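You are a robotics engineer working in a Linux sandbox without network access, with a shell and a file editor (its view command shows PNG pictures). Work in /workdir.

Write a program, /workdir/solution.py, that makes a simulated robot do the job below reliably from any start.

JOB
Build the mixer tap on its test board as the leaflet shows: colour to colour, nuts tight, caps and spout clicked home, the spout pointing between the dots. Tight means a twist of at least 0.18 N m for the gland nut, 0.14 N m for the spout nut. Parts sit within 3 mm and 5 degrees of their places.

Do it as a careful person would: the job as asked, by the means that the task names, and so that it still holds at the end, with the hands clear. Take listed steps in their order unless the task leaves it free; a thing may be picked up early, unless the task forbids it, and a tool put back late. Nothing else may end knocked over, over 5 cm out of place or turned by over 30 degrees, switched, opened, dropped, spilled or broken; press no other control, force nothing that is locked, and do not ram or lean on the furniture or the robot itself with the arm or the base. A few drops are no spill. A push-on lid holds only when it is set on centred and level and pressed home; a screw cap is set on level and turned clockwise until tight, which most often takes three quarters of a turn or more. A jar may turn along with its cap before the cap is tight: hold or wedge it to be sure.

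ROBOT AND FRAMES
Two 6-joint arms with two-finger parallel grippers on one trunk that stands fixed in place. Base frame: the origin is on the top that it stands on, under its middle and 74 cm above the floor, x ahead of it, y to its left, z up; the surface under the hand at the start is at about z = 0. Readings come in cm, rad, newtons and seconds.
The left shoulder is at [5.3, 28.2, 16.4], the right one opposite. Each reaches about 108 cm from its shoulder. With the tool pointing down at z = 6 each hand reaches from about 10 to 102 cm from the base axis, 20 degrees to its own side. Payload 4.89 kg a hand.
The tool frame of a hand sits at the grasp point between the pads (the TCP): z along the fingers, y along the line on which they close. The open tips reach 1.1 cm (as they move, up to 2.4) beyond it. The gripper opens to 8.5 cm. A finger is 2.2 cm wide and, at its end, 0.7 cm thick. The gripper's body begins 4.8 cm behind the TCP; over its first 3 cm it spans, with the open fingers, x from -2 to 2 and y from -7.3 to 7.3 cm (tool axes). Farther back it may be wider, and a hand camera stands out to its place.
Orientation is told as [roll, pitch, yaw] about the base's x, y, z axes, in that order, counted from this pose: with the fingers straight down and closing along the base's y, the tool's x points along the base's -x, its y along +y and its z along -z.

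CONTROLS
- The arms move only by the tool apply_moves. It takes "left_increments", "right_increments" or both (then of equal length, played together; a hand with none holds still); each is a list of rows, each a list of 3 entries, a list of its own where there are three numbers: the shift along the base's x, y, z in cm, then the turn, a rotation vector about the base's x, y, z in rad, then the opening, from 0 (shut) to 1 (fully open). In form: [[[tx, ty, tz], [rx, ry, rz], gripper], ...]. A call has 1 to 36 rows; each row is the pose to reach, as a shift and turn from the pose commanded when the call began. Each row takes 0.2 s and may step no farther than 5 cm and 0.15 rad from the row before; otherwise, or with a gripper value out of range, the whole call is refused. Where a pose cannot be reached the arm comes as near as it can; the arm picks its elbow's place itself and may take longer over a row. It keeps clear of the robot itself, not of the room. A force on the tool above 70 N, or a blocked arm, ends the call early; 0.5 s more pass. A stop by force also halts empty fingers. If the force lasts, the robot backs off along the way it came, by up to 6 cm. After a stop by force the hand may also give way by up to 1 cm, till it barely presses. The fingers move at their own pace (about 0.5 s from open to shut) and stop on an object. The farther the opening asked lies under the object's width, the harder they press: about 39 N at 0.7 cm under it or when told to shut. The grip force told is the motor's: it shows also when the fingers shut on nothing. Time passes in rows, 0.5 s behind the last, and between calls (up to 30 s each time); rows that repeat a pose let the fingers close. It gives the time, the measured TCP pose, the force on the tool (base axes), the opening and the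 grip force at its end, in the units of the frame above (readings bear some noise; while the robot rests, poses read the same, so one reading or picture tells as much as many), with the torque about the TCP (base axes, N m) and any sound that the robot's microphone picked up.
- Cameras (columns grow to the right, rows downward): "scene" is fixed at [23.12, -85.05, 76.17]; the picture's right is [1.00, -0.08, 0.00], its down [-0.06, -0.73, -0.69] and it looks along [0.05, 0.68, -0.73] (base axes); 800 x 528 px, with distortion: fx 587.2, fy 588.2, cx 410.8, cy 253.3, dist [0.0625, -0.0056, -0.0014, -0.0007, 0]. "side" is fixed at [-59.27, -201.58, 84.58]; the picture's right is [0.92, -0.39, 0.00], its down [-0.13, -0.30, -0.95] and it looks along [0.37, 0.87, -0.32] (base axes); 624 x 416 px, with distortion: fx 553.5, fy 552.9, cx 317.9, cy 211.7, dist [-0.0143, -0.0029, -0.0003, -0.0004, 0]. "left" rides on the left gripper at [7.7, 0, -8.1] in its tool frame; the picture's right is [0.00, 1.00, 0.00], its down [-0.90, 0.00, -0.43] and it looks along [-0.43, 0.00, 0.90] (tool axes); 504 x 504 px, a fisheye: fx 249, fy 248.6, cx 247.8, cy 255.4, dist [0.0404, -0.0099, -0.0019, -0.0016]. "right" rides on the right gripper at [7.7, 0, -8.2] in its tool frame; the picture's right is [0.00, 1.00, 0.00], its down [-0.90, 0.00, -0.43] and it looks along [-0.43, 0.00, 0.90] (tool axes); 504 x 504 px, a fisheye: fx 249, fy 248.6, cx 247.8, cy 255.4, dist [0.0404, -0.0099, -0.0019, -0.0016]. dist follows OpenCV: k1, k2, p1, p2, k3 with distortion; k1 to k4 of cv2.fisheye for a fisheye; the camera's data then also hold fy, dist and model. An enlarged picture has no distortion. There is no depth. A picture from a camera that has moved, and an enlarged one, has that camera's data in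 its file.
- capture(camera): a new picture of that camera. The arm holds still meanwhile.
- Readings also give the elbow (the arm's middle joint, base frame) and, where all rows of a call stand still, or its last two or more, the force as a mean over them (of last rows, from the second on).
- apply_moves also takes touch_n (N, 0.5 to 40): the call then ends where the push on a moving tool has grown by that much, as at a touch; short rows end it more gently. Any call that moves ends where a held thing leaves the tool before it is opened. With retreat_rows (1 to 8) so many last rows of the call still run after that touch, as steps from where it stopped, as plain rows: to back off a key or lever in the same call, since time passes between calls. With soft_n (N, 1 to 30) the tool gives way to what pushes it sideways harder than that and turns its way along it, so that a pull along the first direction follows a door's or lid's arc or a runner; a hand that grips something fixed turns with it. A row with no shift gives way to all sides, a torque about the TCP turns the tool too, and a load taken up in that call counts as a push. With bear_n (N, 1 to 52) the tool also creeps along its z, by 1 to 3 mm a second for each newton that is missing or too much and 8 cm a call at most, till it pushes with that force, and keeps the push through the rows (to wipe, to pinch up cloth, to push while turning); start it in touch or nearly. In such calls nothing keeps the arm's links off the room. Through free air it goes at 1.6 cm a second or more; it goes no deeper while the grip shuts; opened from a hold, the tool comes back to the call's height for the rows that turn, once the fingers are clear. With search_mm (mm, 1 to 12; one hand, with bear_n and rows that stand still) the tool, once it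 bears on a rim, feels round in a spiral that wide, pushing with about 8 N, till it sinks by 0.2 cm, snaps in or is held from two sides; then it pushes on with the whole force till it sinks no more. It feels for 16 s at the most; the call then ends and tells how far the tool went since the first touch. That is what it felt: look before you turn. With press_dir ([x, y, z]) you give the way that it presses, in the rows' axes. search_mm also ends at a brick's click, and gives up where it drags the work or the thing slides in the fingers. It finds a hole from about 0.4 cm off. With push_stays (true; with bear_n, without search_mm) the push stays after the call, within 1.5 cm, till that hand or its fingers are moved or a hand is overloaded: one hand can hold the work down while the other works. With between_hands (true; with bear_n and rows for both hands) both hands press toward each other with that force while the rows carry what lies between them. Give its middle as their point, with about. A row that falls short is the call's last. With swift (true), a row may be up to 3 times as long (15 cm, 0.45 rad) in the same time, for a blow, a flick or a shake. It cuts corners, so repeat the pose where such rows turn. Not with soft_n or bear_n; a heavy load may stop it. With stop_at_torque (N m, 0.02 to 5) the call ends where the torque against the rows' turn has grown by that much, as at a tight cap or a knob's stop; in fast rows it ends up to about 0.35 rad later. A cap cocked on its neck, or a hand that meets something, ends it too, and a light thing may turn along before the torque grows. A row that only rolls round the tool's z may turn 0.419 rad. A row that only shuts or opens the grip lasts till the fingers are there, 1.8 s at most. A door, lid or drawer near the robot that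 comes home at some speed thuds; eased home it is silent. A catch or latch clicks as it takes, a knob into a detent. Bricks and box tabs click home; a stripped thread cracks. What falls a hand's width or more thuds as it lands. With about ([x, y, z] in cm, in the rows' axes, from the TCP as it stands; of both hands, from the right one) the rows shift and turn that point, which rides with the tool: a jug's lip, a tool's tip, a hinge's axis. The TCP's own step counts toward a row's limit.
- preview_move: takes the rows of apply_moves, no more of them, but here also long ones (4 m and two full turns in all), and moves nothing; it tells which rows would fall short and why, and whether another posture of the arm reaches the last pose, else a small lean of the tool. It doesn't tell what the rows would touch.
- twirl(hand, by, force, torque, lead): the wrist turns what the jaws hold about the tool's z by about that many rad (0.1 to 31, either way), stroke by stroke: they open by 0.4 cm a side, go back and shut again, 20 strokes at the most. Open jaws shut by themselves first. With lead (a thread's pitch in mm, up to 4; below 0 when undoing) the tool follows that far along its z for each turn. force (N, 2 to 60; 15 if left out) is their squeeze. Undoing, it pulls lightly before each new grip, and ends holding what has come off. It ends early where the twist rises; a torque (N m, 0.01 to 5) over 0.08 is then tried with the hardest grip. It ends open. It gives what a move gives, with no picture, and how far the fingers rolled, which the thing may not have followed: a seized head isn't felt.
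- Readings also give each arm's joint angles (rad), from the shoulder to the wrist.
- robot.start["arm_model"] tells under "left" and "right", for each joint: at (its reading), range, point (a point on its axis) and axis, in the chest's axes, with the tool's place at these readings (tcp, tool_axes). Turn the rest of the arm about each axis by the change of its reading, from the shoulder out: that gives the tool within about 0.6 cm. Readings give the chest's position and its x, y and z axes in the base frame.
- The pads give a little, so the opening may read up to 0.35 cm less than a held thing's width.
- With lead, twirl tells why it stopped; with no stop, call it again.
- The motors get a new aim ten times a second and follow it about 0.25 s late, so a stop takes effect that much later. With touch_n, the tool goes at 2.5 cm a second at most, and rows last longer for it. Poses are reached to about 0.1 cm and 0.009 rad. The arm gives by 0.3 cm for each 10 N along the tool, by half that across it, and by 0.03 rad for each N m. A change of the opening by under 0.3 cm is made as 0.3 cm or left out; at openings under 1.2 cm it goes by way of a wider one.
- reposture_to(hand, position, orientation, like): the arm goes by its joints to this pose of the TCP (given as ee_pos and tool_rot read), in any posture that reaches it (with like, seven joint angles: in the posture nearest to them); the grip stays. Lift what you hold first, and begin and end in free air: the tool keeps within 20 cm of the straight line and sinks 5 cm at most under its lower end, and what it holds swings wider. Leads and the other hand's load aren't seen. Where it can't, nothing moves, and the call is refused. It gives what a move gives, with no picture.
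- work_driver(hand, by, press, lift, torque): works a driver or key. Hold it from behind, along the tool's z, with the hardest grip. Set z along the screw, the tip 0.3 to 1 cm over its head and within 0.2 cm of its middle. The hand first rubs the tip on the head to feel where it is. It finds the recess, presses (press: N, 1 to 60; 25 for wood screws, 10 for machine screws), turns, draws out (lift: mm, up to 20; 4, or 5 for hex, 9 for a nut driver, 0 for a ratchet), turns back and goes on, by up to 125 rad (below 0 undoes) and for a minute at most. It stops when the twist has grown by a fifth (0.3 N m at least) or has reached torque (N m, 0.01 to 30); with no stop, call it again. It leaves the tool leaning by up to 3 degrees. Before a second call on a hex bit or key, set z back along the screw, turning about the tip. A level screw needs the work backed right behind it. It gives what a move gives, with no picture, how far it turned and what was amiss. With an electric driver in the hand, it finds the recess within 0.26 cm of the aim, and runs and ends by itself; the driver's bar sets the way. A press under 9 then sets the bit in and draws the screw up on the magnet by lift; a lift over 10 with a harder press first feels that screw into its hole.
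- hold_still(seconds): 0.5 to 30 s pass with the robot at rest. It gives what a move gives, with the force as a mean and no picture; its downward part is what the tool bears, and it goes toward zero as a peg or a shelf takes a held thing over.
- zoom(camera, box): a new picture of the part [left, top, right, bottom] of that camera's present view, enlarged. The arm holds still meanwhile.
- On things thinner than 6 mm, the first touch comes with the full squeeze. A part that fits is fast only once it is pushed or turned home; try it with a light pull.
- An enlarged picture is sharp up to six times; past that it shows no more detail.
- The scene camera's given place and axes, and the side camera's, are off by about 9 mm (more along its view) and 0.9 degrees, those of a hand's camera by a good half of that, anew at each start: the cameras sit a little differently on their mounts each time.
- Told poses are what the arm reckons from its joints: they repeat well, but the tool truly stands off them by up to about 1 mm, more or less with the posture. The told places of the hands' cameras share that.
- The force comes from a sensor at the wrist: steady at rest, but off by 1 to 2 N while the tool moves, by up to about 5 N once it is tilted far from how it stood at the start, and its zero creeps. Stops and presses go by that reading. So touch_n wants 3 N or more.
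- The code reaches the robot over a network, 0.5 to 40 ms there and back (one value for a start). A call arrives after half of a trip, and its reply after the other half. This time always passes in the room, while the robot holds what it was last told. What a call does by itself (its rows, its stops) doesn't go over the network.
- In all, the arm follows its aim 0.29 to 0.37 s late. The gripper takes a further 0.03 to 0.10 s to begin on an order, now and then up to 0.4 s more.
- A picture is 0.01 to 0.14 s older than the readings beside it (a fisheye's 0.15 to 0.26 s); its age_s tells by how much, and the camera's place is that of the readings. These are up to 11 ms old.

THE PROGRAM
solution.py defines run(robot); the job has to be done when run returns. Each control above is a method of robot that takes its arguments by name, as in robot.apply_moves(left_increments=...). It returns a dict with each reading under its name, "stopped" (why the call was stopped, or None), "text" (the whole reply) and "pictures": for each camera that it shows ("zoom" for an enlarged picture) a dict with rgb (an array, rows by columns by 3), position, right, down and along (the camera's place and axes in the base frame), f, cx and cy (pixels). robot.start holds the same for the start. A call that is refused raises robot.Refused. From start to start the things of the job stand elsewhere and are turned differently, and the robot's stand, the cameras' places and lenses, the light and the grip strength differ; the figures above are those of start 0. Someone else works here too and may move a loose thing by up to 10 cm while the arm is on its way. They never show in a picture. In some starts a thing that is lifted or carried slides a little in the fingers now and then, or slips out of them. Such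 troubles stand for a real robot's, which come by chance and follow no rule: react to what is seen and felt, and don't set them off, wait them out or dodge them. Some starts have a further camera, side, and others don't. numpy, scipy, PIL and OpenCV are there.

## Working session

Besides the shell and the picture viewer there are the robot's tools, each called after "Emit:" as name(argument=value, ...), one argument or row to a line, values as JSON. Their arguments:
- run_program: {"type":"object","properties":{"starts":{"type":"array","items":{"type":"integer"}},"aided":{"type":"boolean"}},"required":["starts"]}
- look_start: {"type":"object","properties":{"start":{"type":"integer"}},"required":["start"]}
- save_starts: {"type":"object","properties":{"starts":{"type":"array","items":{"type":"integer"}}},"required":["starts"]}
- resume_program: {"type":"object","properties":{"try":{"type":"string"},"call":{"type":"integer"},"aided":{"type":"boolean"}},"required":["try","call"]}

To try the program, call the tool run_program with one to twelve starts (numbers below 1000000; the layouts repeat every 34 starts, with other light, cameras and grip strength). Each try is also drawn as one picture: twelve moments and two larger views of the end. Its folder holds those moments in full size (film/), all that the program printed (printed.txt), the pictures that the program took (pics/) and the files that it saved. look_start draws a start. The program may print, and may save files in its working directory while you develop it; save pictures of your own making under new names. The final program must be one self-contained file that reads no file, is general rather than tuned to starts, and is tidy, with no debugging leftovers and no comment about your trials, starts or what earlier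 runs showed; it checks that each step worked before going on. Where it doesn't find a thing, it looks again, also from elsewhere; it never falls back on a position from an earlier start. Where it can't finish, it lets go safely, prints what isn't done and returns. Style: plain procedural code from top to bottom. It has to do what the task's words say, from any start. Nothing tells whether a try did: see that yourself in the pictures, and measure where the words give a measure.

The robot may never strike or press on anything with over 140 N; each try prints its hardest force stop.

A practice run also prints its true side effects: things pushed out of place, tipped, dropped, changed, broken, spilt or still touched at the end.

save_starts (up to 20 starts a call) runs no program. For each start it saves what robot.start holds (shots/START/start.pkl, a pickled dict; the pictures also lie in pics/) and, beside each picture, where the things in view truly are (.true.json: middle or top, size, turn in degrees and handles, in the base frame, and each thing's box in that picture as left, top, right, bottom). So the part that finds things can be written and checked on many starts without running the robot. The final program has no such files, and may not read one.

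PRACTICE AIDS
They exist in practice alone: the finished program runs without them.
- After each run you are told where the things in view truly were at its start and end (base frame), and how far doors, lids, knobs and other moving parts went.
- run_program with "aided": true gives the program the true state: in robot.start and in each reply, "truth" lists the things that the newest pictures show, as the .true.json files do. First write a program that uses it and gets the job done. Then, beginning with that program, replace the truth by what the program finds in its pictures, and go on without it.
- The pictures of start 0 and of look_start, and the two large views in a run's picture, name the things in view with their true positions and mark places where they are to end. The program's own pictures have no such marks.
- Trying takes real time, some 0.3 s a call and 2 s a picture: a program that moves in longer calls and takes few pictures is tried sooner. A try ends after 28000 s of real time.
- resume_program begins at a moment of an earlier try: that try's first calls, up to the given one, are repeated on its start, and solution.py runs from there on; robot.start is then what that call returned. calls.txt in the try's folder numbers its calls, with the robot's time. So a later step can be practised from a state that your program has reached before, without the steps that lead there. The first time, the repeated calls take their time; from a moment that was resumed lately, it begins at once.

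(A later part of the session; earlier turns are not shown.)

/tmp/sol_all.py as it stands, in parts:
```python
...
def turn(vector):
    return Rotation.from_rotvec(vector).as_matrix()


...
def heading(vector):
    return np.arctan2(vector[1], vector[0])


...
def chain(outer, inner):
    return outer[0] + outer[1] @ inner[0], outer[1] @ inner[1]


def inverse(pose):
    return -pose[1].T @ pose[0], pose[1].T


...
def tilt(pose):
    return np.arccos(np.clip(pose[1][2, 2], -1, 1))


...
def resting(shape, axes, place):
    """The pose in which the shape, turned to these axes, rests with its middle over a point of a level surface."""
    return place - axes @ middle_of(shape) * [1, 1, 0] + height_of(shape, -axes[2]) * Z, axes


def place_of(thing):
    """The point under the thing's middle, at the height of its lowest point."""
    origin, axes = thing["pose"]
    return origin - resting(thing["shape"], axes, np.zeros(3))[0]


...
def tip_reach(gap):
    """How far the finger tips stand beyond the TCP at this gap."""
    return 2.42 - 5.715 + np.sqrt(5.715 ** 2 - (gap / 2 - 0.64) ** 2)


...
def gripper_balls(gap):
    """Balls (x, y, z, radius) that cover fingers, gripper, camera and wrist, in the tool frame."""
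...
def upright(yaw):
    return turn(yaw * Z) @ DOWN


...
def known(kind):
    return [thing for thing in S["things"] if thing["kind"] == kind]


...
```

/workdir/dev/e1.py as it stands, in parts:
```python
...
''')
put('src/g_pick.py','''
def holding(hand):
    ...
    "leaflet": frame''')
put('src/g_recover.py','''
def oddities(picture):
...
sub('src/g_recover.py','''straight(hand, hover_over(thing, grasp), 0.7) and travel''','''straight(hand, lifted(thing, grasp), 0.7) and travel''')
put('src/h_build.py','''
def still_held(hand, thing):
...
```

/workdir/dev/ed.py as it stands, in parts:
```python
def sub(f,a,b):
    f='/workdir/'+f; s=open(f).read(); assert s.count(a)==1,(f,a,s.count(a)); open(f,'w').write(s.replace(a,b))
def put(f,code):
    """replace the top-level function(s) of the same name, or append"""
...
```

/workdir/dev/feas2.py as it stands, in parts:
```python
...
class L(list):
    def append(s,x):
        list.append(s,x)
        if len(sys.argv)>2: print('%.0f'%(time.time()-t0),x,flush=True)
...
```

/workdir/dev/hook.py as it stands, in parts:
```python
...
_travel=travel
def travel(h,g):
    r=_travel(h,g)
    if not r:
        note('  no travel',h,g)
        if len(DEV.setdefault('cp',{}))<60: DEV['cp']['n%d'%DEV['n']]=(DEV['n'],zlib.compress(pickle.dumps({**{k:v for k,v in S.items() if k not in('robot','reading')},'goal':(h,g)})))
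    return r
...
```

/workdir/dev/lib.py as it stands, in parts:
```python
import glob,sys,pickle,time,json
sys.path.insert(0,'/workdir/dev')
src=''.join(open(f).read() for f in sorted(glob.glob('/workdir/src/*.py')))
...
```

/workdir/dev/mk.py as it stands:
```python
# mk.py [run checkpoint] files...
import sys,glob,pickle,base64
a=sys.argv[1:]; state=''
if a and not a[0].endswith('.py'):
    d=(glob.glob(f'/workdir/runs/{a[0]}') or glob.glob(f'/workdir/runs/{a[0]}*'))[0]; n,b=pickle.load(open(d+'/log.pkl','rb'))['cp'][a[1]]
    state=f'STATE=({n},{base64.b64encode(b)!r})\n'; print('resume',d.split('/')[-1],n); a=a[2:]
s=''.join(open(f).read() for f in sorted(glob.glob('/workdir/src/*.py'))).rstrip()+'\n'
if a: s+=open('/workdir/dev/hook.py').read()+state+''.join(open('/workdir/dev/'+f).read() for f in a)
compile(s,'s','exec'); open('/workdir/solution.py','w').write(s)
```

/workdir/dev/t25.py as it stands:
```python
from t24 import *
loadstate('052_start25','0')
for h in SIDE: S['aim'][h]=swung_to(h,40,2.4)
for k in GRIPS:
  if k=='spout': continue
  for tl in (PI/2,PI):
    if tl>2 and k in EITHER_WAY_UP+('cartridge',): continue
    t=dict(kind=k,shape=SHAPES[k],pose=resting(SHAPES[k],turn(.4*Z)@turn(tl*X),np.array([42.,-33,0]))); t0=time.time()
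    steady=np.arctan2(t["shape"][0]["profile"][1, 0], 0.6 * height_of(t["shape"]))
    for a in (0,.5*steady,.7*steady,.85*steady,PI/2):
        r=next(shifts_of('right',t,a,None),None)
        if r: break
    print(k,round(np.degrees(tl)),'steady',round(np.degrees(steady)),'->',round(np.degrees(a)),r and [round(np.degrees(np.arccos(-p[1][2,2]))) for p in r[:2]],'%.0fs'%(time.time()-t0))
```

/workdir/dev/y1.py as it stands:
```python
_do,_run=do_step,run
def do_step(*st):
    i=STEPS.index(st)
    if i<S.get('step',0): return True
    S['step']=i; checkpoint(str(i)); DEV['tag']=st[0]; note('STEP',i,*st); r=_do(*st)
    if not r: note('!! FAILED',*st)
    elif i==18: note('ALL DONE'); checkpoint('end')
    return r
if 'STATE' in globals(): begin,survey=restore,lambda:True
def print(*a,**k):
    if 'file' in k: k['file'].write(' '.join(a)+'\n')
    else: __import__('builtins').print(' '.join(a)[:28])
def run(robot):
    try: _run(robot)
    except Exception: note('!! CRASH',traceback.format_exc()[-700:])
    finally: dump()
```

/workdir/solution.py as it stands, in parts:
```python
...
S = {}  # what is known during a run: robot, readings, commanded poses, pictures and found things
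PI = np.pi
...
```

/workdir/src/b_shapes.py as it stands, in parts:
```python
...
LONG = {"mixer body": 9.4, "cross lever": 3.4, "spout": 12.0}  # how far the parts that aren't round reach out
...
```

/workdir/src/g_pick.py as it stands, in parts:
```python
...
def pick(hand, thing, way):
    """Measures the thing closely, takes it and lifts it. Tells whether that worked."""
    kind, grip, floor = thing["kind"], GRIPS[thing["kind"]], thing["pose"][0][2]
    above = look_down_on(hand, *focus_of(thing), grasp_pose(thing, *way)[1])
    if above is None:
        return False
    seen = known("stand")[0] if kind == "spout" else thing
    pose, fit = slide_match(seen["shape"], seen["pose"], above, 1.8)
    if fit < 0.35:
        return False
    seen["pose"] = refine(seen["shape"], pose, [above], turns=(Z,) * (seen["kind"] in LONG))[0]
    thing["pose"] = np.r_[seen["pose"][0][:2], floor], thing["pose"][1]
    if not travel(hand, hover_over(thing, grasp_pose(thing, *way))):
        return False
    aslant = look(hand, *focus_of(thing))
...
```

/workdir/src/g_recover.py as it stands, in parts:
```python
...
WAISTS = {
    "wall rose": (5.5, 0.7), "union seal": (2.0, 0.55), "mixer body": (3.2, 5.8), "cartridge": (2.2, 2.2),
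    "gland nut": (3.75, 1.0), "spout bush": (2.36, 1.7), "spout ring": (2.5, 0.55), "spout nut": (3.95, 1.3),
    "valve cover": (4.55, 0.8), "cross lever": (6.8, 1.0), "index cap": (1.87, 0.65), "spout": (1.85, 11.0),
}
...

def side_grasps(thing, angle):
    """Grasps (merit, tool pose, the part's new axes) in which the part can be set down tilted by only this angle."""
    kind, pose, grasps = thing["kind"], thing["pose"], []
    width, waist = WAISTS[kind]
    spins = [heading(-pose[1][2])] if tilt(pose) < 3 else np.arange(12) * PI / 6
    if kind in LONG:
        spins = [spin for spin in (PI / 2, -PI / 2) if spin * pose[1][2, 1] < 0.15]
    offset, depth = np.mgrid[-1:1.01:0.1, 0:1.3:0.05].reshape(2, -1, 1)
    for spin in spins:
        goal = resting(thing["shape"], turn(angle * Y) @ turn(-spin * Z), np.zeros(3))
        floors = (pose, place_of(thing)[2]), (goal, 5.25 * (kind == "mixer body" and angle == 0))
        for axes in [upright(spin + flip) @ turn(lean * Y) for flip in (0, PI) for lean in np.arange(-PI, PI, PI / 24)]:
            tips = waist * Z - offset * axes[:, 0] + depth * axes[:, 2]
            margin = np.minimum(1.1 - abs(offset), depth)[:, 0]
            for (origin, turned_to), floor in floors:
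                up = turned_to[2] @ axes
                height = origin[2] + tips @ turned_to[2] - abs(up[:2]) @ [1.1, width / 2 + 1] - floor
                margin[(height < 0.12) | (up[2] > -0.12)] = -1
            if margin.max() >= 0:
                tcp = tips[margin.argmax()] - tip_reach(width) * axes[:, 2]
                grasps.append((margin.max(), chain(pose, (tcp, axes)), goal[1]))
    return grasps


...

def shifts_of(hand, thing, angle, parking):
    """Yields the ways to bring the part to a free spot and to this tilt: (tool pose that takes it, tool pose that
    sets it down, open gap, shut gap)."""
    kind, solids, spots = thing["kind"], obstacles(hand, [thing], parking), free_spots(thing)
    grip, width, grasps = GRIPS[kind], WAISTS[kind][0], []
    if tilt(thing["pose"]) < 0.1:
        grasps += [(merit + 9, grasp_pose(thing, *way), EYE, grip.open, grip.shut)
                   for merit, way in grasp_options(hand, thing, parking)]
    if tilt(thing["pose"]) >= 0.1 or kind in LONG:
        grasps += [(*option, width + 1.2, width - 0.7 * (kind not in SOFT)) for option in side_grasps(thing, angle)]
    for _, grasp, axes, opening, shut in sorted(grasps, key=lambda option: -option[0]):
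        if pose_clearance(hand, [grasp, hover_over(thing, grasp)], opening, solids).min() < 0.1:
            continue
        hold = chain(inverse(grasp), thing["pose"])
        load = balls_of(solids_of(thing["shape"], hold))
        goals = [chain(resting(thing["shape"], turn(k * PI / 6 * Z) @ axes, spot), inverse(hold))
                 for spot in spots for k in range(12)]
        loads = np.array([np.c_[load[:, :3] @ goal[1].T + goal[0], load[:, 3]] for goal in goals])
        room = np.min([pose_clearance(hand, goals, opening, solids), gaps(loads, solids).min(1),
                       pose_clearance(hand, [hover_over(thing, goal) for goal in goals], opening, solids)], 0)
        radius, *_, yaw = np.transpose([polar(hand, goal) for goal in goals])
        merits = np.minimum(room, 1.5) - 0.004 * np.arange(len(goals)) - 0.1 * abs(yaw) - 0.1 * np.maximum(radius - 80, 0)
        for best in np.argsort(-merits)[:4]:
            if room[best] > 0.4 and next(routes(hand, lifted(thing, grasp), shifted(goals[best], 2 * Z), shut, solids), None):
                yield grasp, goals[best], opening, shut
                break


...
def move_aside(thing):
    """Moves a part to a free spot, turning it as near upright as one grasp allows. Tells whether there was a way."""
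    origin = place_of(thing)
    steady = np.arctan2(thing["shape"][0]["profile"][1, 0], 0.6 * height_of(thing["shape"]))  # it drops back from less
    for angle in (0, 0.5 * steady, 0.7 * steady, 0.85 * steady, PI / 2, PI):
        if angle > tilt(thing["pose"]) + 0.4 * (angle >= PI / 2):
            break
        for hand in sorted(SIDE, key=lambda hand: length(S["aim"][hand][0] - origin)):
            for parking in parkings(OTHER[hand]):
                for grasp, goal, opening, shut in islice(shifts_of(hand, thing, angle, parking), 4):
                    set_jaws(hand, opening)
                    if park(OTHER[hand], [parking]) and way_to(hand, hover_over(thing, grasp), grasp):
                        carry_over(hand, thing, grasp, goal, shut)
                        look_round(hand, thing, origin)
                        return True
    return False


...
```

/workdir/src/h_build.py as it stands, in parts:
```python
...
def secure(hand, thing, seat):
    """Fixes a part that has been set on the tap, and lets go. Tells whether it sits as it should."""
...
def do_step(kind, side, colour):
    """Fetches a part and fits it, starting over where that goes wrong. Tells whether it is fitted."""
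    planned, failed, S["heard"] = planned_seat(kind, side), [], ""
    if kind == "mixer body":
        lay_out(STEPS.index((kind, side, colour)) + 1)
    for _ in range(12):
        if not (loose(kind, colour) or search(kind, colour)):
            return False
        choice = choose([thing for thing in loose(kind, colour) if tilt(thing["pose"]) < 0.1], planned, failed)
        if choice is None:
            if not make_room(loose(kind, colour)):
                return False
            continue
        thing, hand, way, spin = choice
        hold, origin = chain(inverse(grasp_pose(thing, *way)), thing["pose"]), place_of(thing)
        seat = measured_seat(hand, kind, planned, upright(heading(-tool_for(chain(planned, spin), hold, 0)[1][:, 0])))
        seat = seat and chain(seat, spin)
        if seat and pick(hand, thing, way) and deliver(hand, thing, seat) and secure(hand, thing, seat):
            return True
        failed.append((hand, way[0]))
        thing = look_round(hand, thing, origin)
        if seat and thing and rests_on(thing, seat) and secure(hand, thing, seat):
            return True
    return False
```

```bash
cd /workdir && cat dev/ed.py dev/t24.py dev/hook.py; cat dev/feas.py; nproc; ls runs | tail -20
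```

```text
def sub(f,a,b):
    f='/workdir/'+f; s=open(f).read(); assert s.count(a)==1,(f,a,s.count(a)); open(f,'w').write(s.replace(a,b))
def put(f,code):
    """replace the top-level function(s) of the same name, or append"""
    import re
    f='/workdir/'+f; s=open(f).read()
    for block in re.split(r'\n\n\n(?=def )',code.strip('\n')):
        name=re.match(r'def (\w+)',block)[1]
        m=re.search(r'^def %s\(.*?(?=\n\n\n|\Z)'%name,s,re.S|re.M)
        s=s[:m.start()]+block+s[m.end():] if m else s.rstrip('\n')+'\n\n\n'+block+'\n\n\n'
    open(f,'w').write(s)
def cut(f,*names):
    import re
    f='/workdir/'+f; s=open(f).read()
    for name in names:
        m=re.search(r'^def %s\(.*?(\n\n\n|\Z)'%name,s,re.S|re.M); s=s[:m.start()]+s[m.end():]
    open(f,'w').write(s)
from lib import *
def setup(run,index):
    loadstate(run,'0'); kind,side,colour=STEPS[index]
    for h in SIDE: S['aim'][h]=swung_to(h,40,2.4)
    used={e for e,_,_ in STEPS[:index]}-{kind}
    S['things']=[t for t in S['things'] if t['kind'] not in used]+[{"kind": e, "shape": SHAPES[e], "pose": planned_seat(e, s), "fitted": True} for e,s,_ in STEPS[:index]]
    return loose(kind,colour),planned_seat(kind,side)
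def why(h,pose,gap,sol):
    P=polar(h,pose); u,f,t=arm_balls(h,P[None],gap); out=[]
    for n,B,so in(('u',u[0],without_base(h,sol)),('f',f[0],sol),('t',t[0],sol)):
        G=np.array([gaps(B,[s]) for s in so]); i,j=np.unravel_index(G.argmin(),G.shape)
        if G.min()<.5: out.append(f'{n}{j} {so[i][:3].round(1)} {G.min():.1f}')
    return P.round(2),clearance(h,P[None],gap,sol).round(1),out
if __name__=='__main__':
  T,seat=setup('052_start19',18); t=T[0]
  for h in SIDE:
    g=grasp_pose(t,0); hold=chain(inverse(g),t['pose'])
    print(h,why(h,g,3.6,obstacles(h,[t])),why(h,tool_for(seat,hold,8.6),3.6,obstacles(h,on_axis(seat))))
  T,seat=setup('041_start7',15); print(seat[0],[(t['pose'][0],heading(t['pose'][1][:,0])) for t in T])
  for t in T:
    print(len(list(islice(plans([t],seat),1))),[ (h,len(o),sorted({w[1] for _,w in o})) for h in SIDE for o in [grasp_options(h,t,None)]])
  loadstate('041_start7','0'); print([ (h,len(o),sorted({w[1] for _,w in o})) for t in loose('cross lever') for h in SIDE for o in [grasp_options(h,t,swung_to(OTHER[h],40,2.4))]])

# ======== development hooks (not part of the final program)
import pickle,time,os,base64,zlib,traceback
np.set_printoptions(suppress=True,precision=2,linewidth=220,legacy='1.25')
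DEV={'n':0,'pics':[],'t0':time.time(),'d':0}
def fmt(x):
    if isinstance(x,(float,np.floating)): return '%.2f'%x
    if isinstance(x,dict) and 'kind' in x: return brief(x)
    if isinstance(x,dict) and 'rgb' in x: return 'pic%d'%x['i']
    if isinstance(x,np.ndarray) and x.shape==(3,3):
        e=Rotation.from_matrix(x if x[2,2]>0 else x@DOWN).as_euler('ZYX',degrees=True); return ('' if x[2,2]>0 else 'd')+'<%.1f %.1f %.1f>'%tuple(e)
    if isinstance(x,np.ndarray): return '['+' '.join('%.2f'%v for v in x.ravel())+']'
    if isinstance(x,(tuple,list)): return '('+' '.join(map(fmt,x))+')'
    return str(x)
def brief(t): return '%s%s(%.1f,%.1f%s%s %.2f)'%(t['colour'][0]+'.' if t.get('colour') in('red','blue') else '',t['kind'][0]+t['kind'].split()[-1][:4],*t['pose'][0][:2],' y%.0f'%np.degrees(heading(t['pose'][1][:,0])) if len(t['shape'])>1 else '',' tilt%.0f'%np.degrees(tilt(t['pose'])) if tilt(t['pose'])>.1 else '',t['fit'])
def note(*a):
    with open('log.txt','a') as f: print(f"[{DEV['n']} p{len(DEV['pics'])-1}]",*map(fmt,a),file=f)
_act=act
def act(control,**k):
    DEV['n']+=1
    assert DEV['n']<DEV.get('n0',0)+700,'too many calls'
    r=_act(control,**k)
    if control=='preview_move' and 'short' in r['text']: note('  preview',len(list(k.values())[0]),r['text'].split('(',1)[-1][:70])
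    if control not in('zoom','capture','preview_move'):
        h=k.get('hand') or ('left' if 'left_increments' in k else 'right')
        o={a:b for a,b in k.items() if 'increments' not in a and a!='hand'}
        ex={a:b for a,b in r.items() if not a.startswith(('left_','right_','chest','stopped in')) and a not in('text','pictures','time_s','truth','stops so far','head pan, tilt') and 'joints allow' not in a and b is not None and 'mean' not in a}
        if 'tr' in DEV: DEV['tr'].append('%.2f:%.0f'%(r[h+'_ee_pos'][2],r[h+'_ft_force'][2])+('(%.0f)'%np.hypot(*r[h+'_ft_force'][:2]) if np.hypot(*r[h+'_ft_force'][:2])>6 else ''))
        if 'stopped' in ex: ex['stopped']=ex['stopped'].split(': ',1)[-1].replace('the force on the tool changed by as much as was asked','touch').split('; the commanded')[0].replace('the twist at the wrist rose to the torque asked for','tight')
        odd=ex.get('stopped','touch') not in('touch','tight') or ex.get('heard','snap')!='snap' or any('reach' in a for a in ex)
        if ex or DEV.get('all'): note('!!' if odd else ' ',h[0],control[:5],np.array(r[h+'_ee_pos']),'F',np.array(r[h+'_ft_force']),'g',r[h+'_finger_gap'],str(ex)[:300])
    return r
_look=look
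def look(*a,**k):
    p=_look(*a,**k); p['i']=len(DEV['pics']); p['call']=DEV['n']
    DEV['pics'].append({**{k:v for k,v in p.items() if k not in('rgb','edges')},'fits':[],'tag':DEV.get('tag','')})
    return p
_refine=refine
def refine(shape,pose,pictures,*a,**k):
    r=_refine(shape,pose,pictures,*a,**k)
    for p in pictures: DEV['pics'][p['i']]['fits'][:]=[(shape,r[0],r[1])]
    return r
_slide=slide_match
def slide_match(shape,pose,p,*a,**k):
    r=_slide(shape,pose,p,*a,**k); DEV['pics'][p['i']]['fits'][:]=[(shape,r[0],r[1])]; DEV['fit']=r[1]; return r
def checkpoint(name):
    DEV['n0']=DEV['n']
    note('CHECKPOINT',name,'t=%.0f'%S['reading']['time_s'],'real=%.0f'%(time.time()-DEV['t0']),'cpu=%.0f'%time.process_time())
    DEV.setdefault('cp',{})[name]=(DEV['n'],zlib.compress(pickle.dumps({k:v for k,v in S.items() if k not in('robot','reading')})))
def dump():
    pickle.dump(dict(pics=DEV['pics'],mount=S.get('mount'),fix=S.get('fix'),cp=DEV.get('cp'),things=S.get('things')),open('log.pkl','wb'))
def restore(robot):
    S.update(pickle.loads(zlib.decompress(base64.b64decode(STATE[1]))),robot=robot,reading=robot.start,slipped=False,missed=[]); DEV['n']=DEV['n0']=STATE[0]
    if 'left_ee_pos' not in robot.start: act('hold_still',seconds=.5)
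_push=push
def push(h,stop,limit):
    DEV['tr']=[]; r=_push(h,stop,limit); note(' push',stop,limit,'->',r,*DEV.pop('tr')); return r
def spy(name,extra=lambda *a,**k:()):
    if name not in globals(): return
    f=globals()[name]
    def g(*a,**k):
        r=f(*a,**k); note(('!! ' if r is not None and not isinstance(r,tuple) and not r and name not in('examine','out_of_reach') else '')+name,r,*extra(*a,**k)); return r
    globals()[name]=g
for n in 'choose measure set_on tighten press_home seated deliver secure take_on_tap put_back look_round search make_room out_of_reach lift'.split(): spy(n)
spy('measured_seat',lambda *a:(DEV['fit'],))
spy('hold_seen',lambda h,t:('nominal',t['hold'],'g',finger_gap(h),S['reading'][h+'_grip_force']))
spy('examine',lambda h,k,c,p,f:(p,place_of(S['things'][-1])[2],DEV.pop('best',None)))
spy('carry_over',lambda h,t,g,e,s:(h,t['kind'],g,e))
_best=best_pose
def best_pose(k,g,pics):
    r=_best(k,g,pics); DEV['best']=r[0]
    for p in pics: DEV['pics'][p['i']]['fits'][:]=[(SHAPES[k],r[1],r[0][1])]
    return r
spy('pick',lambda *a:(DEV['fit'],))
spy('still_held',lambda h,t:(t['hold'],))
spy('calibrate',lambda h,u:(h,S['fix'][h]))
spy('find_leaflet',lambda h:(S['leaflet'],DEV['fit']))
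spy('find_board',lambda *a:(S['board'],DEV['fit']))
_travel=travel
def travel(h,g):
    r=_travel(h,g)
    if not r:
        note('  no travel',h,g)
        if len(DEV.setdefault('cp',{}))<60: DEV['cp']['n%d'%DEV['n']]=(DEV['n'],zlib.compress(pickle.dumps({**{k:v for k,v in S.items() if k not in('robot','reading')},'goal':(h,g)})))
    return r
_add=add_things
def add_things(f):
    n=len(S['things']); _add(f); note('added',*sorted(S['things'][n:],key=lambda t:t['kind']))
# offline planning feasibility: feas.py first last [random]
from lib import *
import lib
runs=[d.split('/')[-1] for d in sorted(glob.glob('/workdir/runs/04[17]_*'))]
KINDS=[(k,c) for k,s,c in STEPS[:-1]]
class L(list):
    def append(s,x):
        list.append(s,x)
        if len(sys.argv)>2: print('%.0f'%(time.time()-t0),x,flush=True)
def way_to(h,g,*o):
    return [g] if next(routes(h,S['aim'][h],g,S['gap'][h],obstacles(h)),None) else None
def travel(h,g,*o):
    if way_to(h,g): S['aim'][h]=g; return True
    return False
def set_jaws(h,g): S['jaws'][h]=S['gap'][h]=g
def carry_over(h,t,g,e,*a):
    if not travel(h,hover_over(t,g)): log.append('carry:nohover'); return
    t['pose']=chain(e,chain(inverse(g),t['pose'])); S['aim'][h]=hover_over(t,e); log.append('moved %s %s %s>%s'%(h[0],t['kind'],g[0][:2].round(),e[0][:2].round()))
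lib.way_to,lib.travel,lib.set_jaws,lib.carry_over,lib.look_round=way_to,travel,set_jaws,carry_over,lambda *a:None
lib.look=lambda h,p,half:{'tool':S['aim'][h]}
lib.in_sight=lambda p,x:np.ones(3)
runs={int(d.split('start')[1]):d.split('/')[-1] for d in sorted(glob.glob('/workdir/runs/04[17]_*')+glob.glob('/workdir/runs/052_*'))}
for n in eval(sys.argv[1]):
    try: loadstate(runs[n%34],'0')
    except Exception: continue
    t0=time.time(); rng=np.random.default_rng(n); log=L()
    if n>=100:
        S['things']=[t for t in S['things'] if t['kind'] in('stand','spout')]
        for k,c in sorted(KINDS,key=lambda k:-radius_of(k[0])):
            while 1:
                pose=(S['board'][0]+np.r_[rng.uniform(-26,26),rng.uniform(-50,50),0],turn(rng.uniform(0,7)*Z))
                B=balls_of(solids_of(SHAPES[k],pose)); B[:,2]=1
                leaf=solid(chain(S['leaflet'],(np.r_[8,0,0],EYE))[0],(9,21,9),S['leaflet'][1])
                if gaps(B,[o for o in obstacles('left') if o[2]<15]+[leaf]).min()>2: break
            S['things'].append(dict(kind=k,shape=SHAPES[k],pose=pose,colour=c,fit=.8))
    for i,(k,side,c) in enumerate(STEPS):
        planned=planned_seat(k,side)
        if i==4: t1=time.time(); lay_out(5); log.append('laid %.0fs'%(time.time()-t1))
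        for _ in range(4):
            if not loose(k,c): log.append('s%d none'%i); break
            ch=choose(loose(k,c),planned,[])
            if ch is None:
                log.append('s%d %s'%(i,loose(k,c)[0]['pose'][0][:2].round(1)))
                if not make_room(loose(k,c)): log.append('FAIL'); break
                continue
            t,h,way,spin=ch
            g=grasp_pose(t,*way); hold=chain(inverse(g),t['pose']); seat=chain(planned,spin)
            if not look_down_on(h,planned[0]+2*Z,2.7,upright(heading(-tool_for(seat,hold,0)[1][:,0]))): log.append('s%d NOSEATLOOK'%i)
            if not look_down_on(h,*focus_of(t),g[1]): log.append('s%d NOLOOK'%i)
            if not travel(h,hover_over(t,g)): log.append('s%d NOHOVER'%i)
            t.update(pose=seat,fitted=True); S['aim'][h]=hover_over(t,tool_for(seat,hold,PLACES[k].seat))
            if len(views_of(h,*focus_of(t),2))<2: log.append('s%d NOVIEWS'%i)
            break
        else: log.append('FAIL loop')
    print(n,'%.0fs'%(time.time()-t0),*log,sep='; ',flush=True)
2
047_start21
047_start22
047_start23
047_start24
048_start24
049_start18
050_start24
051_start19
052_start19
052_start21
052_start24
052_start25
052_start26
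052_start27
052_start28
052_start29
052_start30
052_start31
052_start32
052_start33
```

```bash
cd /workdir && cat > /tmp/e.py <<'EOF'
import sys; sys.path.insert(0,'/workdir/dev')
from ed import *
sub('dev/hook.py',"def travel(h,g):\n    r=_travel(h,g)","def travel(h,g,*o):\n    r=_travel(h,g,*o)")
f='src/g_recover.py'
sub(f,'''def side_grasps(thing, angle):
    """Grasps (merit, tool pose, the part's new axes) in which the part can be set down tilted by only this angle."""''',
'''def side_grasps(thing, angle, fall):
    """Grasps (merit, tool pose, the part's new axes) in which the part can be let go, tilted by only this angle,
    this high over the table."""''')
sub(f,'(goal, 5.25 * (kind == "mixer body" and angle == 0))','(goal, 5.25 * (kind == "mixer body" and angle == 0) - fall)')
sub(f,'def shifts_of(hand, thing, angle, parking):','def shifts_of(hand, thing, angle, fall, parking):')
sub(f,'side_grasps(thing, angle)]','side_grasps(thing, angle, fall)]')
sub(f,'@ axes, spot), inverse(hold))','@ axes, spot + fall * Z), inverse(hold))')
sub(f,'''    for angle in (0, 0.5 * steady, 0.7 * steady, 0.85 * steady, PI / 2, PI):
''','''    for angle, fall in [(0, 0), (0.5 * steady, 0), *product([0.75 * steady], range(4)), (PI / 2, 0), (PI / 2, 1), (PI, 0)]:
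''')
sub(f,'shifts_of(hand, thing, angle, parking), 4)','shifts_of(hand, thing, angle, fall, parking), 4)')
sub('dev/t25.py',"for a in (0,.5*steady,.7*steady,.85*steady,PI/2):","for a,fall in [(0, 0), (0.5 * steady, 0), *product([0.75 * steady], range(7)), (PI / 2, 0), (PI / 2, 1)]:")
sub('dev/t25.py',"t,a,None","t,a,fall,None")
sub('dev/t25.py',"round(np.degrees(a)),","round(np.degrees(a)),fall,")
EOF
python /tmp/e.py && cd dev && timeout 560 python t25.py
```

```text
wall rose 90 steady 72 -> 0 0 [30, 60] 0s
wall rose 180 steady 72 -> 54 3 [45, 81] 6s
union seal 90 steady 68 -> 0 0 [30, 60] 0s
mixer body 90 steady 27 -> 0 0 [22, 68] 0s
mixer body 180 steady 27 -> 90 0 [45, 45] 1s
cartridge 90 steady 15 -> 0 0 [60, 30] 0s
gland nut 90 steady 66 -> 0 0 [45, 45] 1s
gland nut 180 steady 66 -> 49 6 [60, 71] 5s
spout bush 90 steady 32 -> 0 0 [52, 38] 0s
spout ring 90 steady 73 -> 0 0 [38, 52] 0s
spout nut 90 steady 59 -> 0 0 [45, 45] 0s
spout nut 180 steady 59 -> 90 0 [60, 30] 6s
valve cover 90 steady 62 -> 0 0 [45, 45] 1s
valve cover 180 steady 62 -> 47 6 [60, 73] 5s
cross lever 90 steady 46 -> 0 0 [30, 60] 1s
cross lever 180 steady 46 -> 90 0 [60, 30] 1s
index cap 90 steady 55 -> 0 0 [30, 60] 0s
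index cap 180 steady 55 -> 90 1 [45, 45] 5s
```

```bash
cd /workdir && cat > /tmp/e.py <<'EOF'
import sys; sys.path.insert(0,'/workdir/dev')
from ed import *
f='src/g_recover.py'
put(f,'''
def side_grasps(thing, angle, fall):
    """Grasps (merit, tool pose, the part's new axes) in which the part can be let go, tilted by only this angle,
    this high over the table."""
    kind, pose, grasps = thing["kind"], thing["pose"], []
    width, waist = WAISTS[kind]
    spins = [heading(-pose[1][2])] if tilt(pose) < 3 else np.arange(12) * PI / 6
    if kind in LONG:
        spins = [spin for spin in (PI / 2, -PI / 2) if spin * pose[1][2, 1] < 0.15]
    offset, depth = np.mgrid[-1:1.01:0.1, 0:1.3:0.05].reshape(2, -1, 1)
    bulk = np.array([ball - [0, 0, tip_reach(width), 0] for ball in gripper_balls(width + 1.2) if ball[3] > 1])
    for spin in spins:
        goal = resting(thing["shape"], turn(angle * Y) @ turn(-spin * Z), np.zeros(3))
        floors = (pose, place_of(thing)[2]), (goal, 5.25 * (kind == "mixer body" and angle == 0) - fall)
        for flip, lean in product((0, PI), np.arange(-PI, PI, PI / (72 if 0 < angle < PI / 2 else 24))):
            axes = upright(spin + flip) @ turn(lean * Y)
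            tips = waist * Z - offset * axes[:, 0] + depth * axes[:, 2]
            margin = np.minimum(1.1 - abs(offset), depth)[:, 0]
            for (origin, turned_to), floor in floors:
                up = turned_to[2] @ axes
                under = max(abs(up[:2]) @ [1.1, width / 2 + 1], (bulk[:, 3] - bulk[:, :3] @ up).max())
                margin[(origin[2] + tips @ turned_to[2] - under < floor + 0.12) | (up[2] > -0.12)] = -1
            if margin.max() >= 0:
                tcp = tips[margin.argmax()] - tip_reach(width) * axes[:, 2]
                grasps.append((margin.max(), chain(pose, (tcp, axes)), goal[1]))
    return grasps
''')
sub(f,"[(0, 0), (0.5 * steady, 0), *product([0.75 * steady], range(4)), (PI / 2, 0), (PI / 2, 1), (PI, 0)]","[(0, 0), (0.5 * steady, 0), *product((0.87 * steady, PI / 2), (0, 0.6, 1.2, 2)), (PI, 0)]")
sub('dev/t25.py',"[(0, 0), (0.5 * steady, 0), *product([0.75 * steady], range(7)), (PI / 2, 0), (PI / 2, 1)]","[(0, 0), (0.5 * steady, 0), *product((0.87 * steady, PI / 2), (0, 0.6, 1.2, 2,3)), (PI, 0)]")
EOF
python /tmp/e.py && cd dev && timeout 560 python t25.py
```

```text
wall rose 90 steady 72 -> 0 0 [30, 60] 0s
wall rose 180 steady 72 -> 63 0 [65, 52] 1s
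union seal 90 steady 68 -> 0 0 [30, 60] 0s
mixer body 90 steady 27 -> 0 0 [45, 45] 0s
mixer body 180 steady 27 -> 90 0 [45, 45] 1s
cartridge 90 steady 15 -> 0 0 [60, 30] 0s
gland nut 90 steady 66 -> 0 0 [45, 45] 0s
gland nut 180 steady 66 -> 57 2 [65, 58] 2s
spout bush 90 steady 32 -> 0 0 [52, 38] 0s
spout ring 90 steady 73 -> 0 0 [38, 52] 0s
spout nut 90 steady 59 -> 0 0 [45, 45] 0s
spout nut 180 steady 59 -> 51 3 [50, 79] 2s
valve cover 90 steady 62 -> 0 0 [45, 45] 0s
valve cover 180 steady 62 -> 54 2 [50, 76] 2s
cross lever 90 steady 46 -> 0 0 [30, 60] 0s
cross lever 180 steady 46 -> 90 0 [60, 30] 1s
index cap 90 steady 55 -> 0 0 [30, 60] 0s
index cap 180 steady 55 -> 90 0.6 [52, 38] 2s
```

```bash
cd /workdir && cat > /tmp/e.py <<'EOF'
import sys; sys.path.insert(0,'/workdir/dev')
from ed import *
f='src/g_recover.py'
sub(f,"""    for angle, fall in [(0, 0), (0.5 * steady, 0), *product((0.87 * steady, PI / 2), (0, 0.6, 1.2, 2)), (PI, 0)]:""",
"""    halfway = 0.87 * steady if thing["kind"] in ("wall rose", "valve cover") else PI / 2  # those don't stand on edge
    for angle, fall in [(0, 0), (0.5 * steady, 0), *product([halfway], (0, 0.6, 1.2, 2, 3)), (PI, 0)]:""")
sub('src/g_pick.py','''known("stand")[0] if kind == "spout" else thing''','''known("stand")[0] if kind == "spout" and floor < 1 else thing''')
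sub('src/h_build.py','''and secure(hand, thing, seat):
            return True
    return False''','''and secure(hand, thing, seat):
            return True
        if kind == "spout" and "snap" in S["heard"]:
            break
    return False''')
EOF
python /tmp/e.py && python dev/mk.py 052_start29 13 y1.py y5.py; cat dev/y5.py dev/y2.py; sh dev/st.sh 052/29 13 200 14; (cd dev; nohup python feas.py 30,1 > /tmp/f1.txt 2>&1 &)
```

```text
resume 052_start29 719
_do2=do_step
def do_step(*st):
    DEV.setdefault('s0',S.get('step',0))
    return STEPS.index(st)<DEV['s0']+1 and _do2(*st)
def search(*a): return False
_do2=do_step
def do_step(*st):
    DEV.setdefault('s0',S.get('step',0))
    return STEPS.index(st)<DEV['s0']+2 and _do2(*st)
[726 p157] choose (vcove(25.3,55.0 0.86) left (1.18 0.15 0 False) ([0.00 0.00 0.00] <-30.0 0.0 0.0>))
[740 p160] measure (([25.22 55.07 0.09] <0.0 0.0 0.0>) 0.74)
[744 p161] hold_seen (([-0.12 0.00 2.51] d<67.8 -3.6 -8.7>) 0.75) nominal ([-0.05 0.00 2.54] d<67.7 -3.3 -7.9>) g 4.56 40.90
[748 p161] !! l apply [44.19 30.46 22.03] F [0.90 -0.50 1.40] g 3.52 {'stopped': 'the held thing left the tool', 'heard': 'thud'}
[748 p161]   no travel left ([31.64 -2.80 18.02] d<-52.5 8.6 0.0>)
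[750 p161] put_back None
[750 p161] !! deliver False
[757 p163]   no travel left ([48.40 46.09 6.35] d<-2.3 0.0 -0.0>)
[763 p165] examine vcove(44.9,43.6 tilt179 0.78) [44.88 43.25 0.00] 0.00 (26.46 0.78)
[763 p165] look_round vcove(44.9,43.6 tilt179 0.78)
[763 p165] choose None
[775 p166] !! l apply [42.85 12.63 14.05] F [0.50 -0.40 1.60] g 3.88 {'stopped': 'the held thing left the tool', 'heard': 'thud'}
[775 p166]   no travel left ([17.34 -18.77 4.73] d<-30.0 60.0 0.0>)
[777 p166] put_back None
```

Emit:
resume_program(
  try="052_start29",
  call=719,
)

```text
start 29: the program ran to its end; ended at 1682 s after 87 calls; force stops 0; side effects: none; picture: runs/053_start29/film.png
truly, at the start (base frame, cm): mixer body middle [16.2, 23.4, 3.1], turned -24.0 degrees; wall rose middle [47.0, 6.7, 0.8], turned 14.0 degrees; union seal middle [22.4, -43.4, 0.4], turned 157.0 degrees; red cartridge middle [40.2, -13.0, 3.5], turned -156.0 degrees; valve cover middle [25.2, 55.0, 1.0], turned -81.0 degrees; cross lever middle [38.9, -5.4, 0.9], turned 127.0 degrees; wall rose middle [30.3, -43.6, 0.8], turned 35.0 degrees; union seal middle [50.8, -37.0, 0.4], turned 145.0 degrees; blue cartridge middle [44.8, -17.1, 3.5], turned -94.0 degrees; valve cover middle [42.9, 15.1, 1.0], turned 114.0 degrees; cross lever middle [38.3, -21.2, 0.9], turned -159.0 degrees; spout bush middle [38.8, 2.6, 1.6], turned 60.0 degrees; spout ring middle [30.5, -28.0, 0.4], turned -175.0 degrees; gland nut middle [34.1, 24.0, 0.7], turned 78.0 degrees; red index cap middle [42.4, 29.5, 0.6], turned -116.0 degrees; gland nut middle [25.8, 36.4, 0.7], turned -116.0 degrees
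truly, at the end (base frame, cm): mixer body middle [31.5, 5.0, 6.7], turned -91.0 degrees; wall rose middle [31.5, 12.6, 2.6], turned 32.0 degrees; red cartridge middle [31.6, 12.5, 10.5], turned -127.0 degrees; valve cover middle [31.5, -2.5, 10.5], turned 10.0 degrees; cross lever middle [38.9, -5.4, 0.9], turned 127.0 degrees; wall rose middle [31.5, -2.5, 2.6], turned 115.0 degrees; union seal middle [31.6, 12.5, 5.4], turned -133.0 degrees; blue cartridge middle [31.5, -2.5, 10.5], turned -65.0 degrees; valve cover middle [31.6, 12.4, 10.5], turned 114.0 degrees; cross lever middle [38.3, -21.2, 0.9], turned -159.0 degrees; spout bush middle [31.6, 5.0, 9.0], turned 105.0 degrees; spout ring middle [31.5, 5.0, 10.2], turned -131.0 degrees; gland nut middle [31.6, 12.5, 9.9], turned 64.0 degrees; red index cap middle [42.4, 29.5, 0.6], turned -116.0 degrees; gland nut middle [31.4, -2.5, 9.9], turned -162.0 degrees; blue index cap middle [35.3, 30.0, 0.6], turned -84.0 degrees
Not fitted: cross lever, cro
```

```bash
cd /workdir && cut -c1-220 runs/053_start29/log.txt | head -40; cat /tmp/f1.txt
```

```text
[719 p-1] CHECKPOINT 13 t=1469 real=1512 cpu=1
[719 p-1] STEP 13 valve cover -1 None
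[726 p-1] choose (vcove(25.3,55.0 0.86) left (1.18 0.30 0 0) ([0.00 0.00 0.00] <-30.0 0.0 0.0>))
[732 p0] measured_seat ([31.44 -2.54 9.50] <-90.0 0.0 0.0>) 0.80
[740 p2] measure (([25.24 55.07 0.03] <0.0 0.0 0.0>) 0.83)
[744 p3] hold_seen (([-0.18 0.00 2.70] d<68.5 -6.7 -16.4>) 0.76) nominal ([-0.16 0.00 2.68] d<68.4 -6.5 -15.9>) g 4.56 40.40
[745 p3] lift True
[745 p3] pick True 0.29
[748 p3] !! l apply [44.21 33.70 25.13] F [0.40 -1.10 1.40] g 3.52 {'stopped': 'the held thing left the tool', 'heard': 'thud'}
[748 p3]   no travel left ([31.83 -3.06 18.11] d<-52.5 17.2 0.0>)
[750 p3] put_back None
[750 p3] !! deliver False
[763 p7] examine vcove(31.7,44.4 0.82) [31.56 44.34 0.00] 0.00 (25.64 0.82)
[763 p7] look_round vcove(31.7,44.4 0.82)
[768 p7] choose (vcove(31.7,44.4 0.82) right (1.18 -0.15 0 0) ([0.00 0.00 0.00] <-105.0 0.0 0.0>))
[774 p8] measured_seat ([31.43 -2.55 9.50] <-90.0 0.0 0.0>) 0.83
[782 p10] measure (([31.63 44.31 -0.02] <-172.9 0.0 0.0>) 0.75)
[786 p11] hold_seen (([0.00 0.00 2.59] d<-119.3 -4.0 -7.1>) 0.76) nominal ([0.05 0.00 2.54] d<-119.3 -4.2 -7.5>) g 4.52 41.00
[787 p11] lift True
[787 p11] pick True 0.08
[791 p12] hold_seen (([-0.04 0.00 2.65] d<-119.3 -4.0 -7.0>) 0.67) nominal ([0.05 0.00 2.54] d<-119.3 -4.2 -7.5>) g 4.52 40.20
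[791 p12] still_held True ([0.05 0.00 2.54] d<-119.3 -4.2 -7.5>)
[794 p12]   r apply [31.23 -2.77 12.10] F [0.10 2.20 0.80] g 4.52 {'stopped': 'touch'}
[794 p12] set_on True
[794 p12] deliver True
[802 p14] measure (([31.51 -2.54 9.53] <165.0 0.0 0.0>) 0.49)
[802 p14] seated True
[802 p14] secure True
30; 211s; s1 none; moved r cartridge [ 18. -61.]>[42. 24.]; moved r spout bush [ 10. -60.]>[36. 35.]; moved r cross lever [ 36. -63.]>[12. 16.]; laid 117s
1; 78s; laid 32s
```

```bash
cd /workdir && python dev/mk.py y1.py; cat dev/tr.sh dev/st.sh dev/lg.sh
```

```text
# tr.sh run : troubles
for d in $(ls -d /workdir/runs/$1_* | sort -V); do echo "== $(basename $d) $(grep CHECKP $d/log.txt | tail -1 | cut -d' ' -f4-)"; awk '/ STEP /{s=$4} /!!/{print "  s" s, $0}' $d/log.txt | grep -v 'deliver False' | cut -c1-${2:-130} | head -${3:-6}; done
# st.sh run step [width] [lines]
awk -v s=$2 '/ STEP /{on=($4==s)} on' /workdir/runs/$(echo $1 | sed 's,/,_start,')*/log.txt | grep -v -e CHECKP -e "{'stopped': 'touch'" -e "{'stops so far'" -e measured_seat -e preview -e ' STEP ' -e ' True$' -e 'pick True'| cut -c1-${3:-150} | head -${4:-14}
# lg.sh run [width] [lines] : short log
grep -v -e CHECKP -e ' True$' -e 'pick True' -e measured_seat -e "{'stopped': 'touch'}" -e '  preview' -e 'no travel' /workdir/runs/$1*/log.txt | cut -c1-${2:-150} | head -${3:-40}
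```

Emit:
run_program(
  starts=[64,53,41,58],
)

```text
start 64: the program ran to its end; ended at 1234 s after 533 calls; force stops 0; side effects: none; picture: runs/054_start64/film.png
truly, at the start (base frame, cm): mixer body middle [2.8, 22.4, 3.1], turned -114.0 degrees; wall rose middle [34.0, -23.2, 0.8], turned 130.0 degrees; union seal middle [25.8, -50.4, 0.4], turned 106.0 degrees; red cartridge middle [17.7, -60.9, 3.5], turned -28.0 degrees; valve cover middle [27.2, -11.2, 1.0], turned -9.0 degrees; cross lever middle [25.3, -33.8, 0.9], turned 69.0 degrees; wall rose middle [-9.2, -54.9, 0.8], turned -66.0 degrees; union seal middle [26.8, -70.0, 0.4], turned 137.0 degrees; blue cartridge middle [35.6, -16.0, 3.5], turned -16.0 degrees; valve cover middle [32.1, 10.7, 1.0], turned 177.0 degrees; cross lever middle [36.0, -62.5, 0.9], turned -116.0 degrees; spout bush middle [10.0, -59.2, 1.6], turned -173.0 degrees; spout ring middle [3.6, -26.2, 0.4], turned -14.0 degrees; gland nut middle [12.1, 1.1, 0.7], turned -119.0 degrees; red index cap middle [20.3, -1.4, 0.6], turned -85.0 degrees; gland nut middle [20.5, 6.6, 0.7], turned -107.0 degrees
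truly, at the end (base frame, cm): mixer body middle [2.8, 22.4, 3.1], turned -114.0 degrees; wall rose middle [16.6, -12.5, 2.6], turned 145.0 degrees; union seal middle [25.8, -50.4, 0.4], turned 106.0 degrees; red cartridge middle [17.7, -60.9, 3.5], turned -28.0 degrees; valve cover middle [27.2, -11.2, 1.0], turned -9.0 degrees; cross lever middle [25.3, -33.8, 0.9], turned 69.0 degrees; wall rose middle [34.0, 34.0, 0.8], turned 151.0 degrees; union seal middle [26.8, -70.0, 0.4], turned 137.0 degrees; blue cartridge middle [35.6, -16.0, 3.5], turned -16.0 degrees; valve cover middle [32.1, 10.7, 1.0], turned 177.0 degrees; cross lever middle [36.0, -62.5, 0.9], turned -116.0 degrees; spout bush middle [10.0, -59.2, 1.6], turned -173.0 degrees; spout ring middle [3.6, -26.2, 0.4], turned -14.0 degrees; gland nut middle [12.1, 1.1, 0.7], turned -119.0 degrees; red index cap middle [20.3, -1.4, 0.6], turned -85.0 degrees; gland nut middle [20.5, 6.6, 0.7], turned -107.0 degrees
Not fitted: wall rose, union

start 53: the program ran to its end; ended at 2249 s after 1173 calls; force stops 0; side effects: none; picture: runs/054_start53/film.png
truly, at the start (base frame, cm): mixer body middle [36.1, 38.4, 3.1], turned -177.0 degrees; wall rose middle [19.3, -21.9, 0.8], turned -161.0 degrees; union seal middle [15.7, -34.9, 0.4], turned -10.0 degrees; red cartridge middle [36.1, -44.4, 3.5], turned -175.0 degrees; valve cover middle [5.5, 21.9, 1.0], turned -116.0 degrees; cross lever middle [-3.8, -10.3, 0.9], turned -162.0 degrees; wall rose middle [6.8, -28.8, 0.8], turned 112.0 degrees; union seal middle [27.8, -32.7, 0.4], turned 133.0 degrees; blue cartridge middle [34.2, -15.6, 3.5], turned -5.0 degrees; valve cover middle [24.4, 21.9, 1.0], turned -73.0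 degrees; cross lever middle [10.9, -6.7, 0.9], turned -39.0 degrees; spout bush middle [39.5, -18.7, 1.6], turned 9.0 degrees; spout ring middle [34.1, -29.2, 0.4], turned -175.0 degrees; gland nut middle [15.3, 23.7, 0.7], turned -62.0 degrees; red index cap middle [35.8, 15.2, 0.6], turned -62.0 degrees; gland nut middle [25.8, 29.5, 0.7], turned -120.0 degrees
truly, at the end (base frame, cm): mixer body middle [21.5, 0.0, 6.7], turned -90.0 degrees; wall rose middle [21.5, 7.5, 2.6], turned -147.0 degrees; union seal middle [21.5, -7.5, 5.4], turned 80.0 degrees; red cartridge middle [21.5, 7.5, 10.5], turned -160.0 degrees; valve cover middle [21.5, -7.5, 10.5], turned -84.0 degrees; cross lever middle [21.6, -7.4, 12.4], turned -93.0 degrees; wall rose middle [21.5, -7.5, 2.6], turned 156.0 degrees; union seal middle [21.5, 7.5, 5.4], turned -153.0 degrees; blue cartridge middle [21.6, -7.5, 10.5], turned -21.0 degrees; valve cover middle [21.5, 7.5, 10.5], turned -57.0 degrees; cross lever middle [21.5, 7.5, 12.4], turned 90.0 degrees; spout bush middle [21.5, 0.0, 9.0], turned 9.0 degrees; spout ring middle [21.5, 0.0, 10.2], turned 172.0 degrees; gland nut middle [21.5, -7.5, 9.9], turned -80.0 degrees; red index cap middle [21.5, 7.5, 14.0], turned -46.0 degrees; gland nut middle [21.4, 7.5, 9.9], turned -159.0 degrees
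Not fitted: spout

start 41: the program ran to its end; ended at 1881 s after 952 calls; force stops 0; side effects: none; picture: runs/054_start41/film.png
truly, at the start (base frame, cm): mixer body middle [52.5, 26.2, 3.1], turned -172.0 degrees; wall rose middle [20.4, -46.9, 0.8], turned 148.0 degrees; union seal middle [26.9, -26.9, 0.4], turned -70.0 degrees; red cartridge middle [44.9, -20.1, 3.5], turned 179.0 degrees; valve cover middle [23.2, 19.0, 1.0], turned 153.0 degrees; cross lever middle [37.6, 7.1, 0.9], turned -52.0 degrees; wall rose middle [54.1, -33.6, 0.8], turned 74.0 degrees; union seal middle [45.5, -26.9, 0.4], turned -43.0 degrees; blue cartridge middle [33.3, -25.5, 3.5], turned -1.0 degrees; valve cover middle [51.2, 47.2, 1.0], turned -94.0 degrees; cross lever middle [7.6, -20.7, 0.9], turned 42.0 degrees; spout bush middle [35.8, -56.7, 1.6], turned -110.0 degrees; spout ring middle [38.3, -21.9, 0.4], turned -176.0 degrees; gland nut middle [38.1, 16.8, 0.7], turned 100.0 degrees; red index cap middle [33.8, 24.0, 0.6], turned -126.0 degrees; gland nut middle [30.7, 14.5, 0.7], turned -74.0 degrees
truly, at the end (base frame, cm): mixer body middle [31.5, -5.0, 6.7], turned -91.0 degrees; wall rose middle [31.6, -12.5, 2.6], turned -107.0 degrees; union seal middle [31.6, -12.5, 5.4], turned -114.0 degrees; red cartridge middle [31.6, 2.5, 10.5], turned -151.0 degrees; valve cover middle [31.6, 2.5, 10.5], turned 123.0 degrees; cross lever middle [31.5, -12.5, 12.4], turned -90.0 degrees; wall rose middle [31.5, 2.5, 2.6], turned 105.0 degrees; union seal middle [31.5, 2.5, 5.4], turned -26.0 degrees; blue cartridge middle [31.5, -12.5, 10.5], turned 14.0 degrees; valve cover middle [31.4, -12.5, 10.5], turned -153.0 degrees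; cross lever middle [31.7, 2.5, 12.4], turned 90.0 degrees; spout bush middle [31.6, -5.0, 9.0], turned -21.0 degrees; spout ring middle [31.5, -5.0, 10.2], turned -153.0 degrees; gland nut middle [31.6, 2.5, 9.9], turned 121.0 degrees; red index cap middle [31.6, 2.5, 14.0], turned -156.0 degrees; gland nut middle [31.4, -12.5, 9.9], turned -117.0 degrees
The tap is built.

start 58: the program ran to its end; ended at 2016 s after 991 calls; force stops 0; side effects: none; picture: runs/054_start58/film.png
truly, at the start (base frame, cm): mixer body middle [27.3, 45.6, 3.1], turned 87.0 degrees; wall rose middle [49.1, 0.9, 0.8], turned -180.0 degrees; union seal middle [18.9, -4.1, 0.4], turned 122.0 degrees; red cartridge middle [23.0, -26.0, 3.5], turned 119.0 degrees; valve cover middle [8.3, 14.9, 1.0], turned -146.0 degrees; cross lever middle [19.0, 11.0, 0.9], turned 41.0 degrees; wall rose middle [34.8, -33.0, 0.8], turned -73.0 degrees; union seal middle [40.3, -19.9, 0.4], turned -170.0 degrees; blue cartridge middle [42.3, 2.2, 3.5], turned -168.0 degrees; valve cover middle [57.7, 34.2, 1.0], turned 108.0 degrees; cross lever middle [13.1, -8.1, 0.9], turned -80.0 degrees; spout bush middle [43.8, -11.0, 1.6], turned -149.0 degrees; spout ring middle [55.1, -28.7, 0.4], turned 36.0 degrees; gland nut middle [38.4, 20.3, 0.7], turned -94.0 degrees; red index cap middle [41.4, 37.8, 0.6], turned -61.0 degrees; gland nut middle [33.7, 34.9, 0.7], turned -82.0 degrees
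truly, at the end (base frame, cm): mixer body middle [31.5, 10.0, 6.7], turned -91.0 degrees; wall rose middle [31.5, 2.5, 2.6], turned -164.0 degrees; union seal middle [31.5, 2.5, 5.4], turned 121.0 degrees; red cartridge middle [31.6, 17.5, 10.5], turned 164.0 degrees; valve cover middle [31.6, 17.5, 10.5], turned -145.0 degrees; cross lever middle [16.0, -14.0, 0.9], turned 30.0 degrees; wall rose middle [31.5, 17.5, 2.6], turned -17.0 degrees; union seal middle [31.5, 17.5, 5.4], turned -127.0 degrees; blue cartridge middle [31.4, 2.5, 10.5], turned -169.0 degrees; valve cover middle [31.5, 2.4, 10.5], turned 93.0 degrees; cross lever middle [31.7, 17.5, 12.4], turned -90.0 degrees; spout bush middle [31.5, 9.9, 9.0], turned -115.0 degrees; spout ring middle [31.5, 10.0, 10.2], turned 92.0 degrees; gland nut middle [31.4, 2.5, 9.9], turned 111.0 degrees; red index cap middle [41.4, 37.8, 0.6], turned -61.0 degrees; gland nut middle [31.6, 17.5, 9.9], turned -126.0 degrees
Not fitted: cross lever, ind
```

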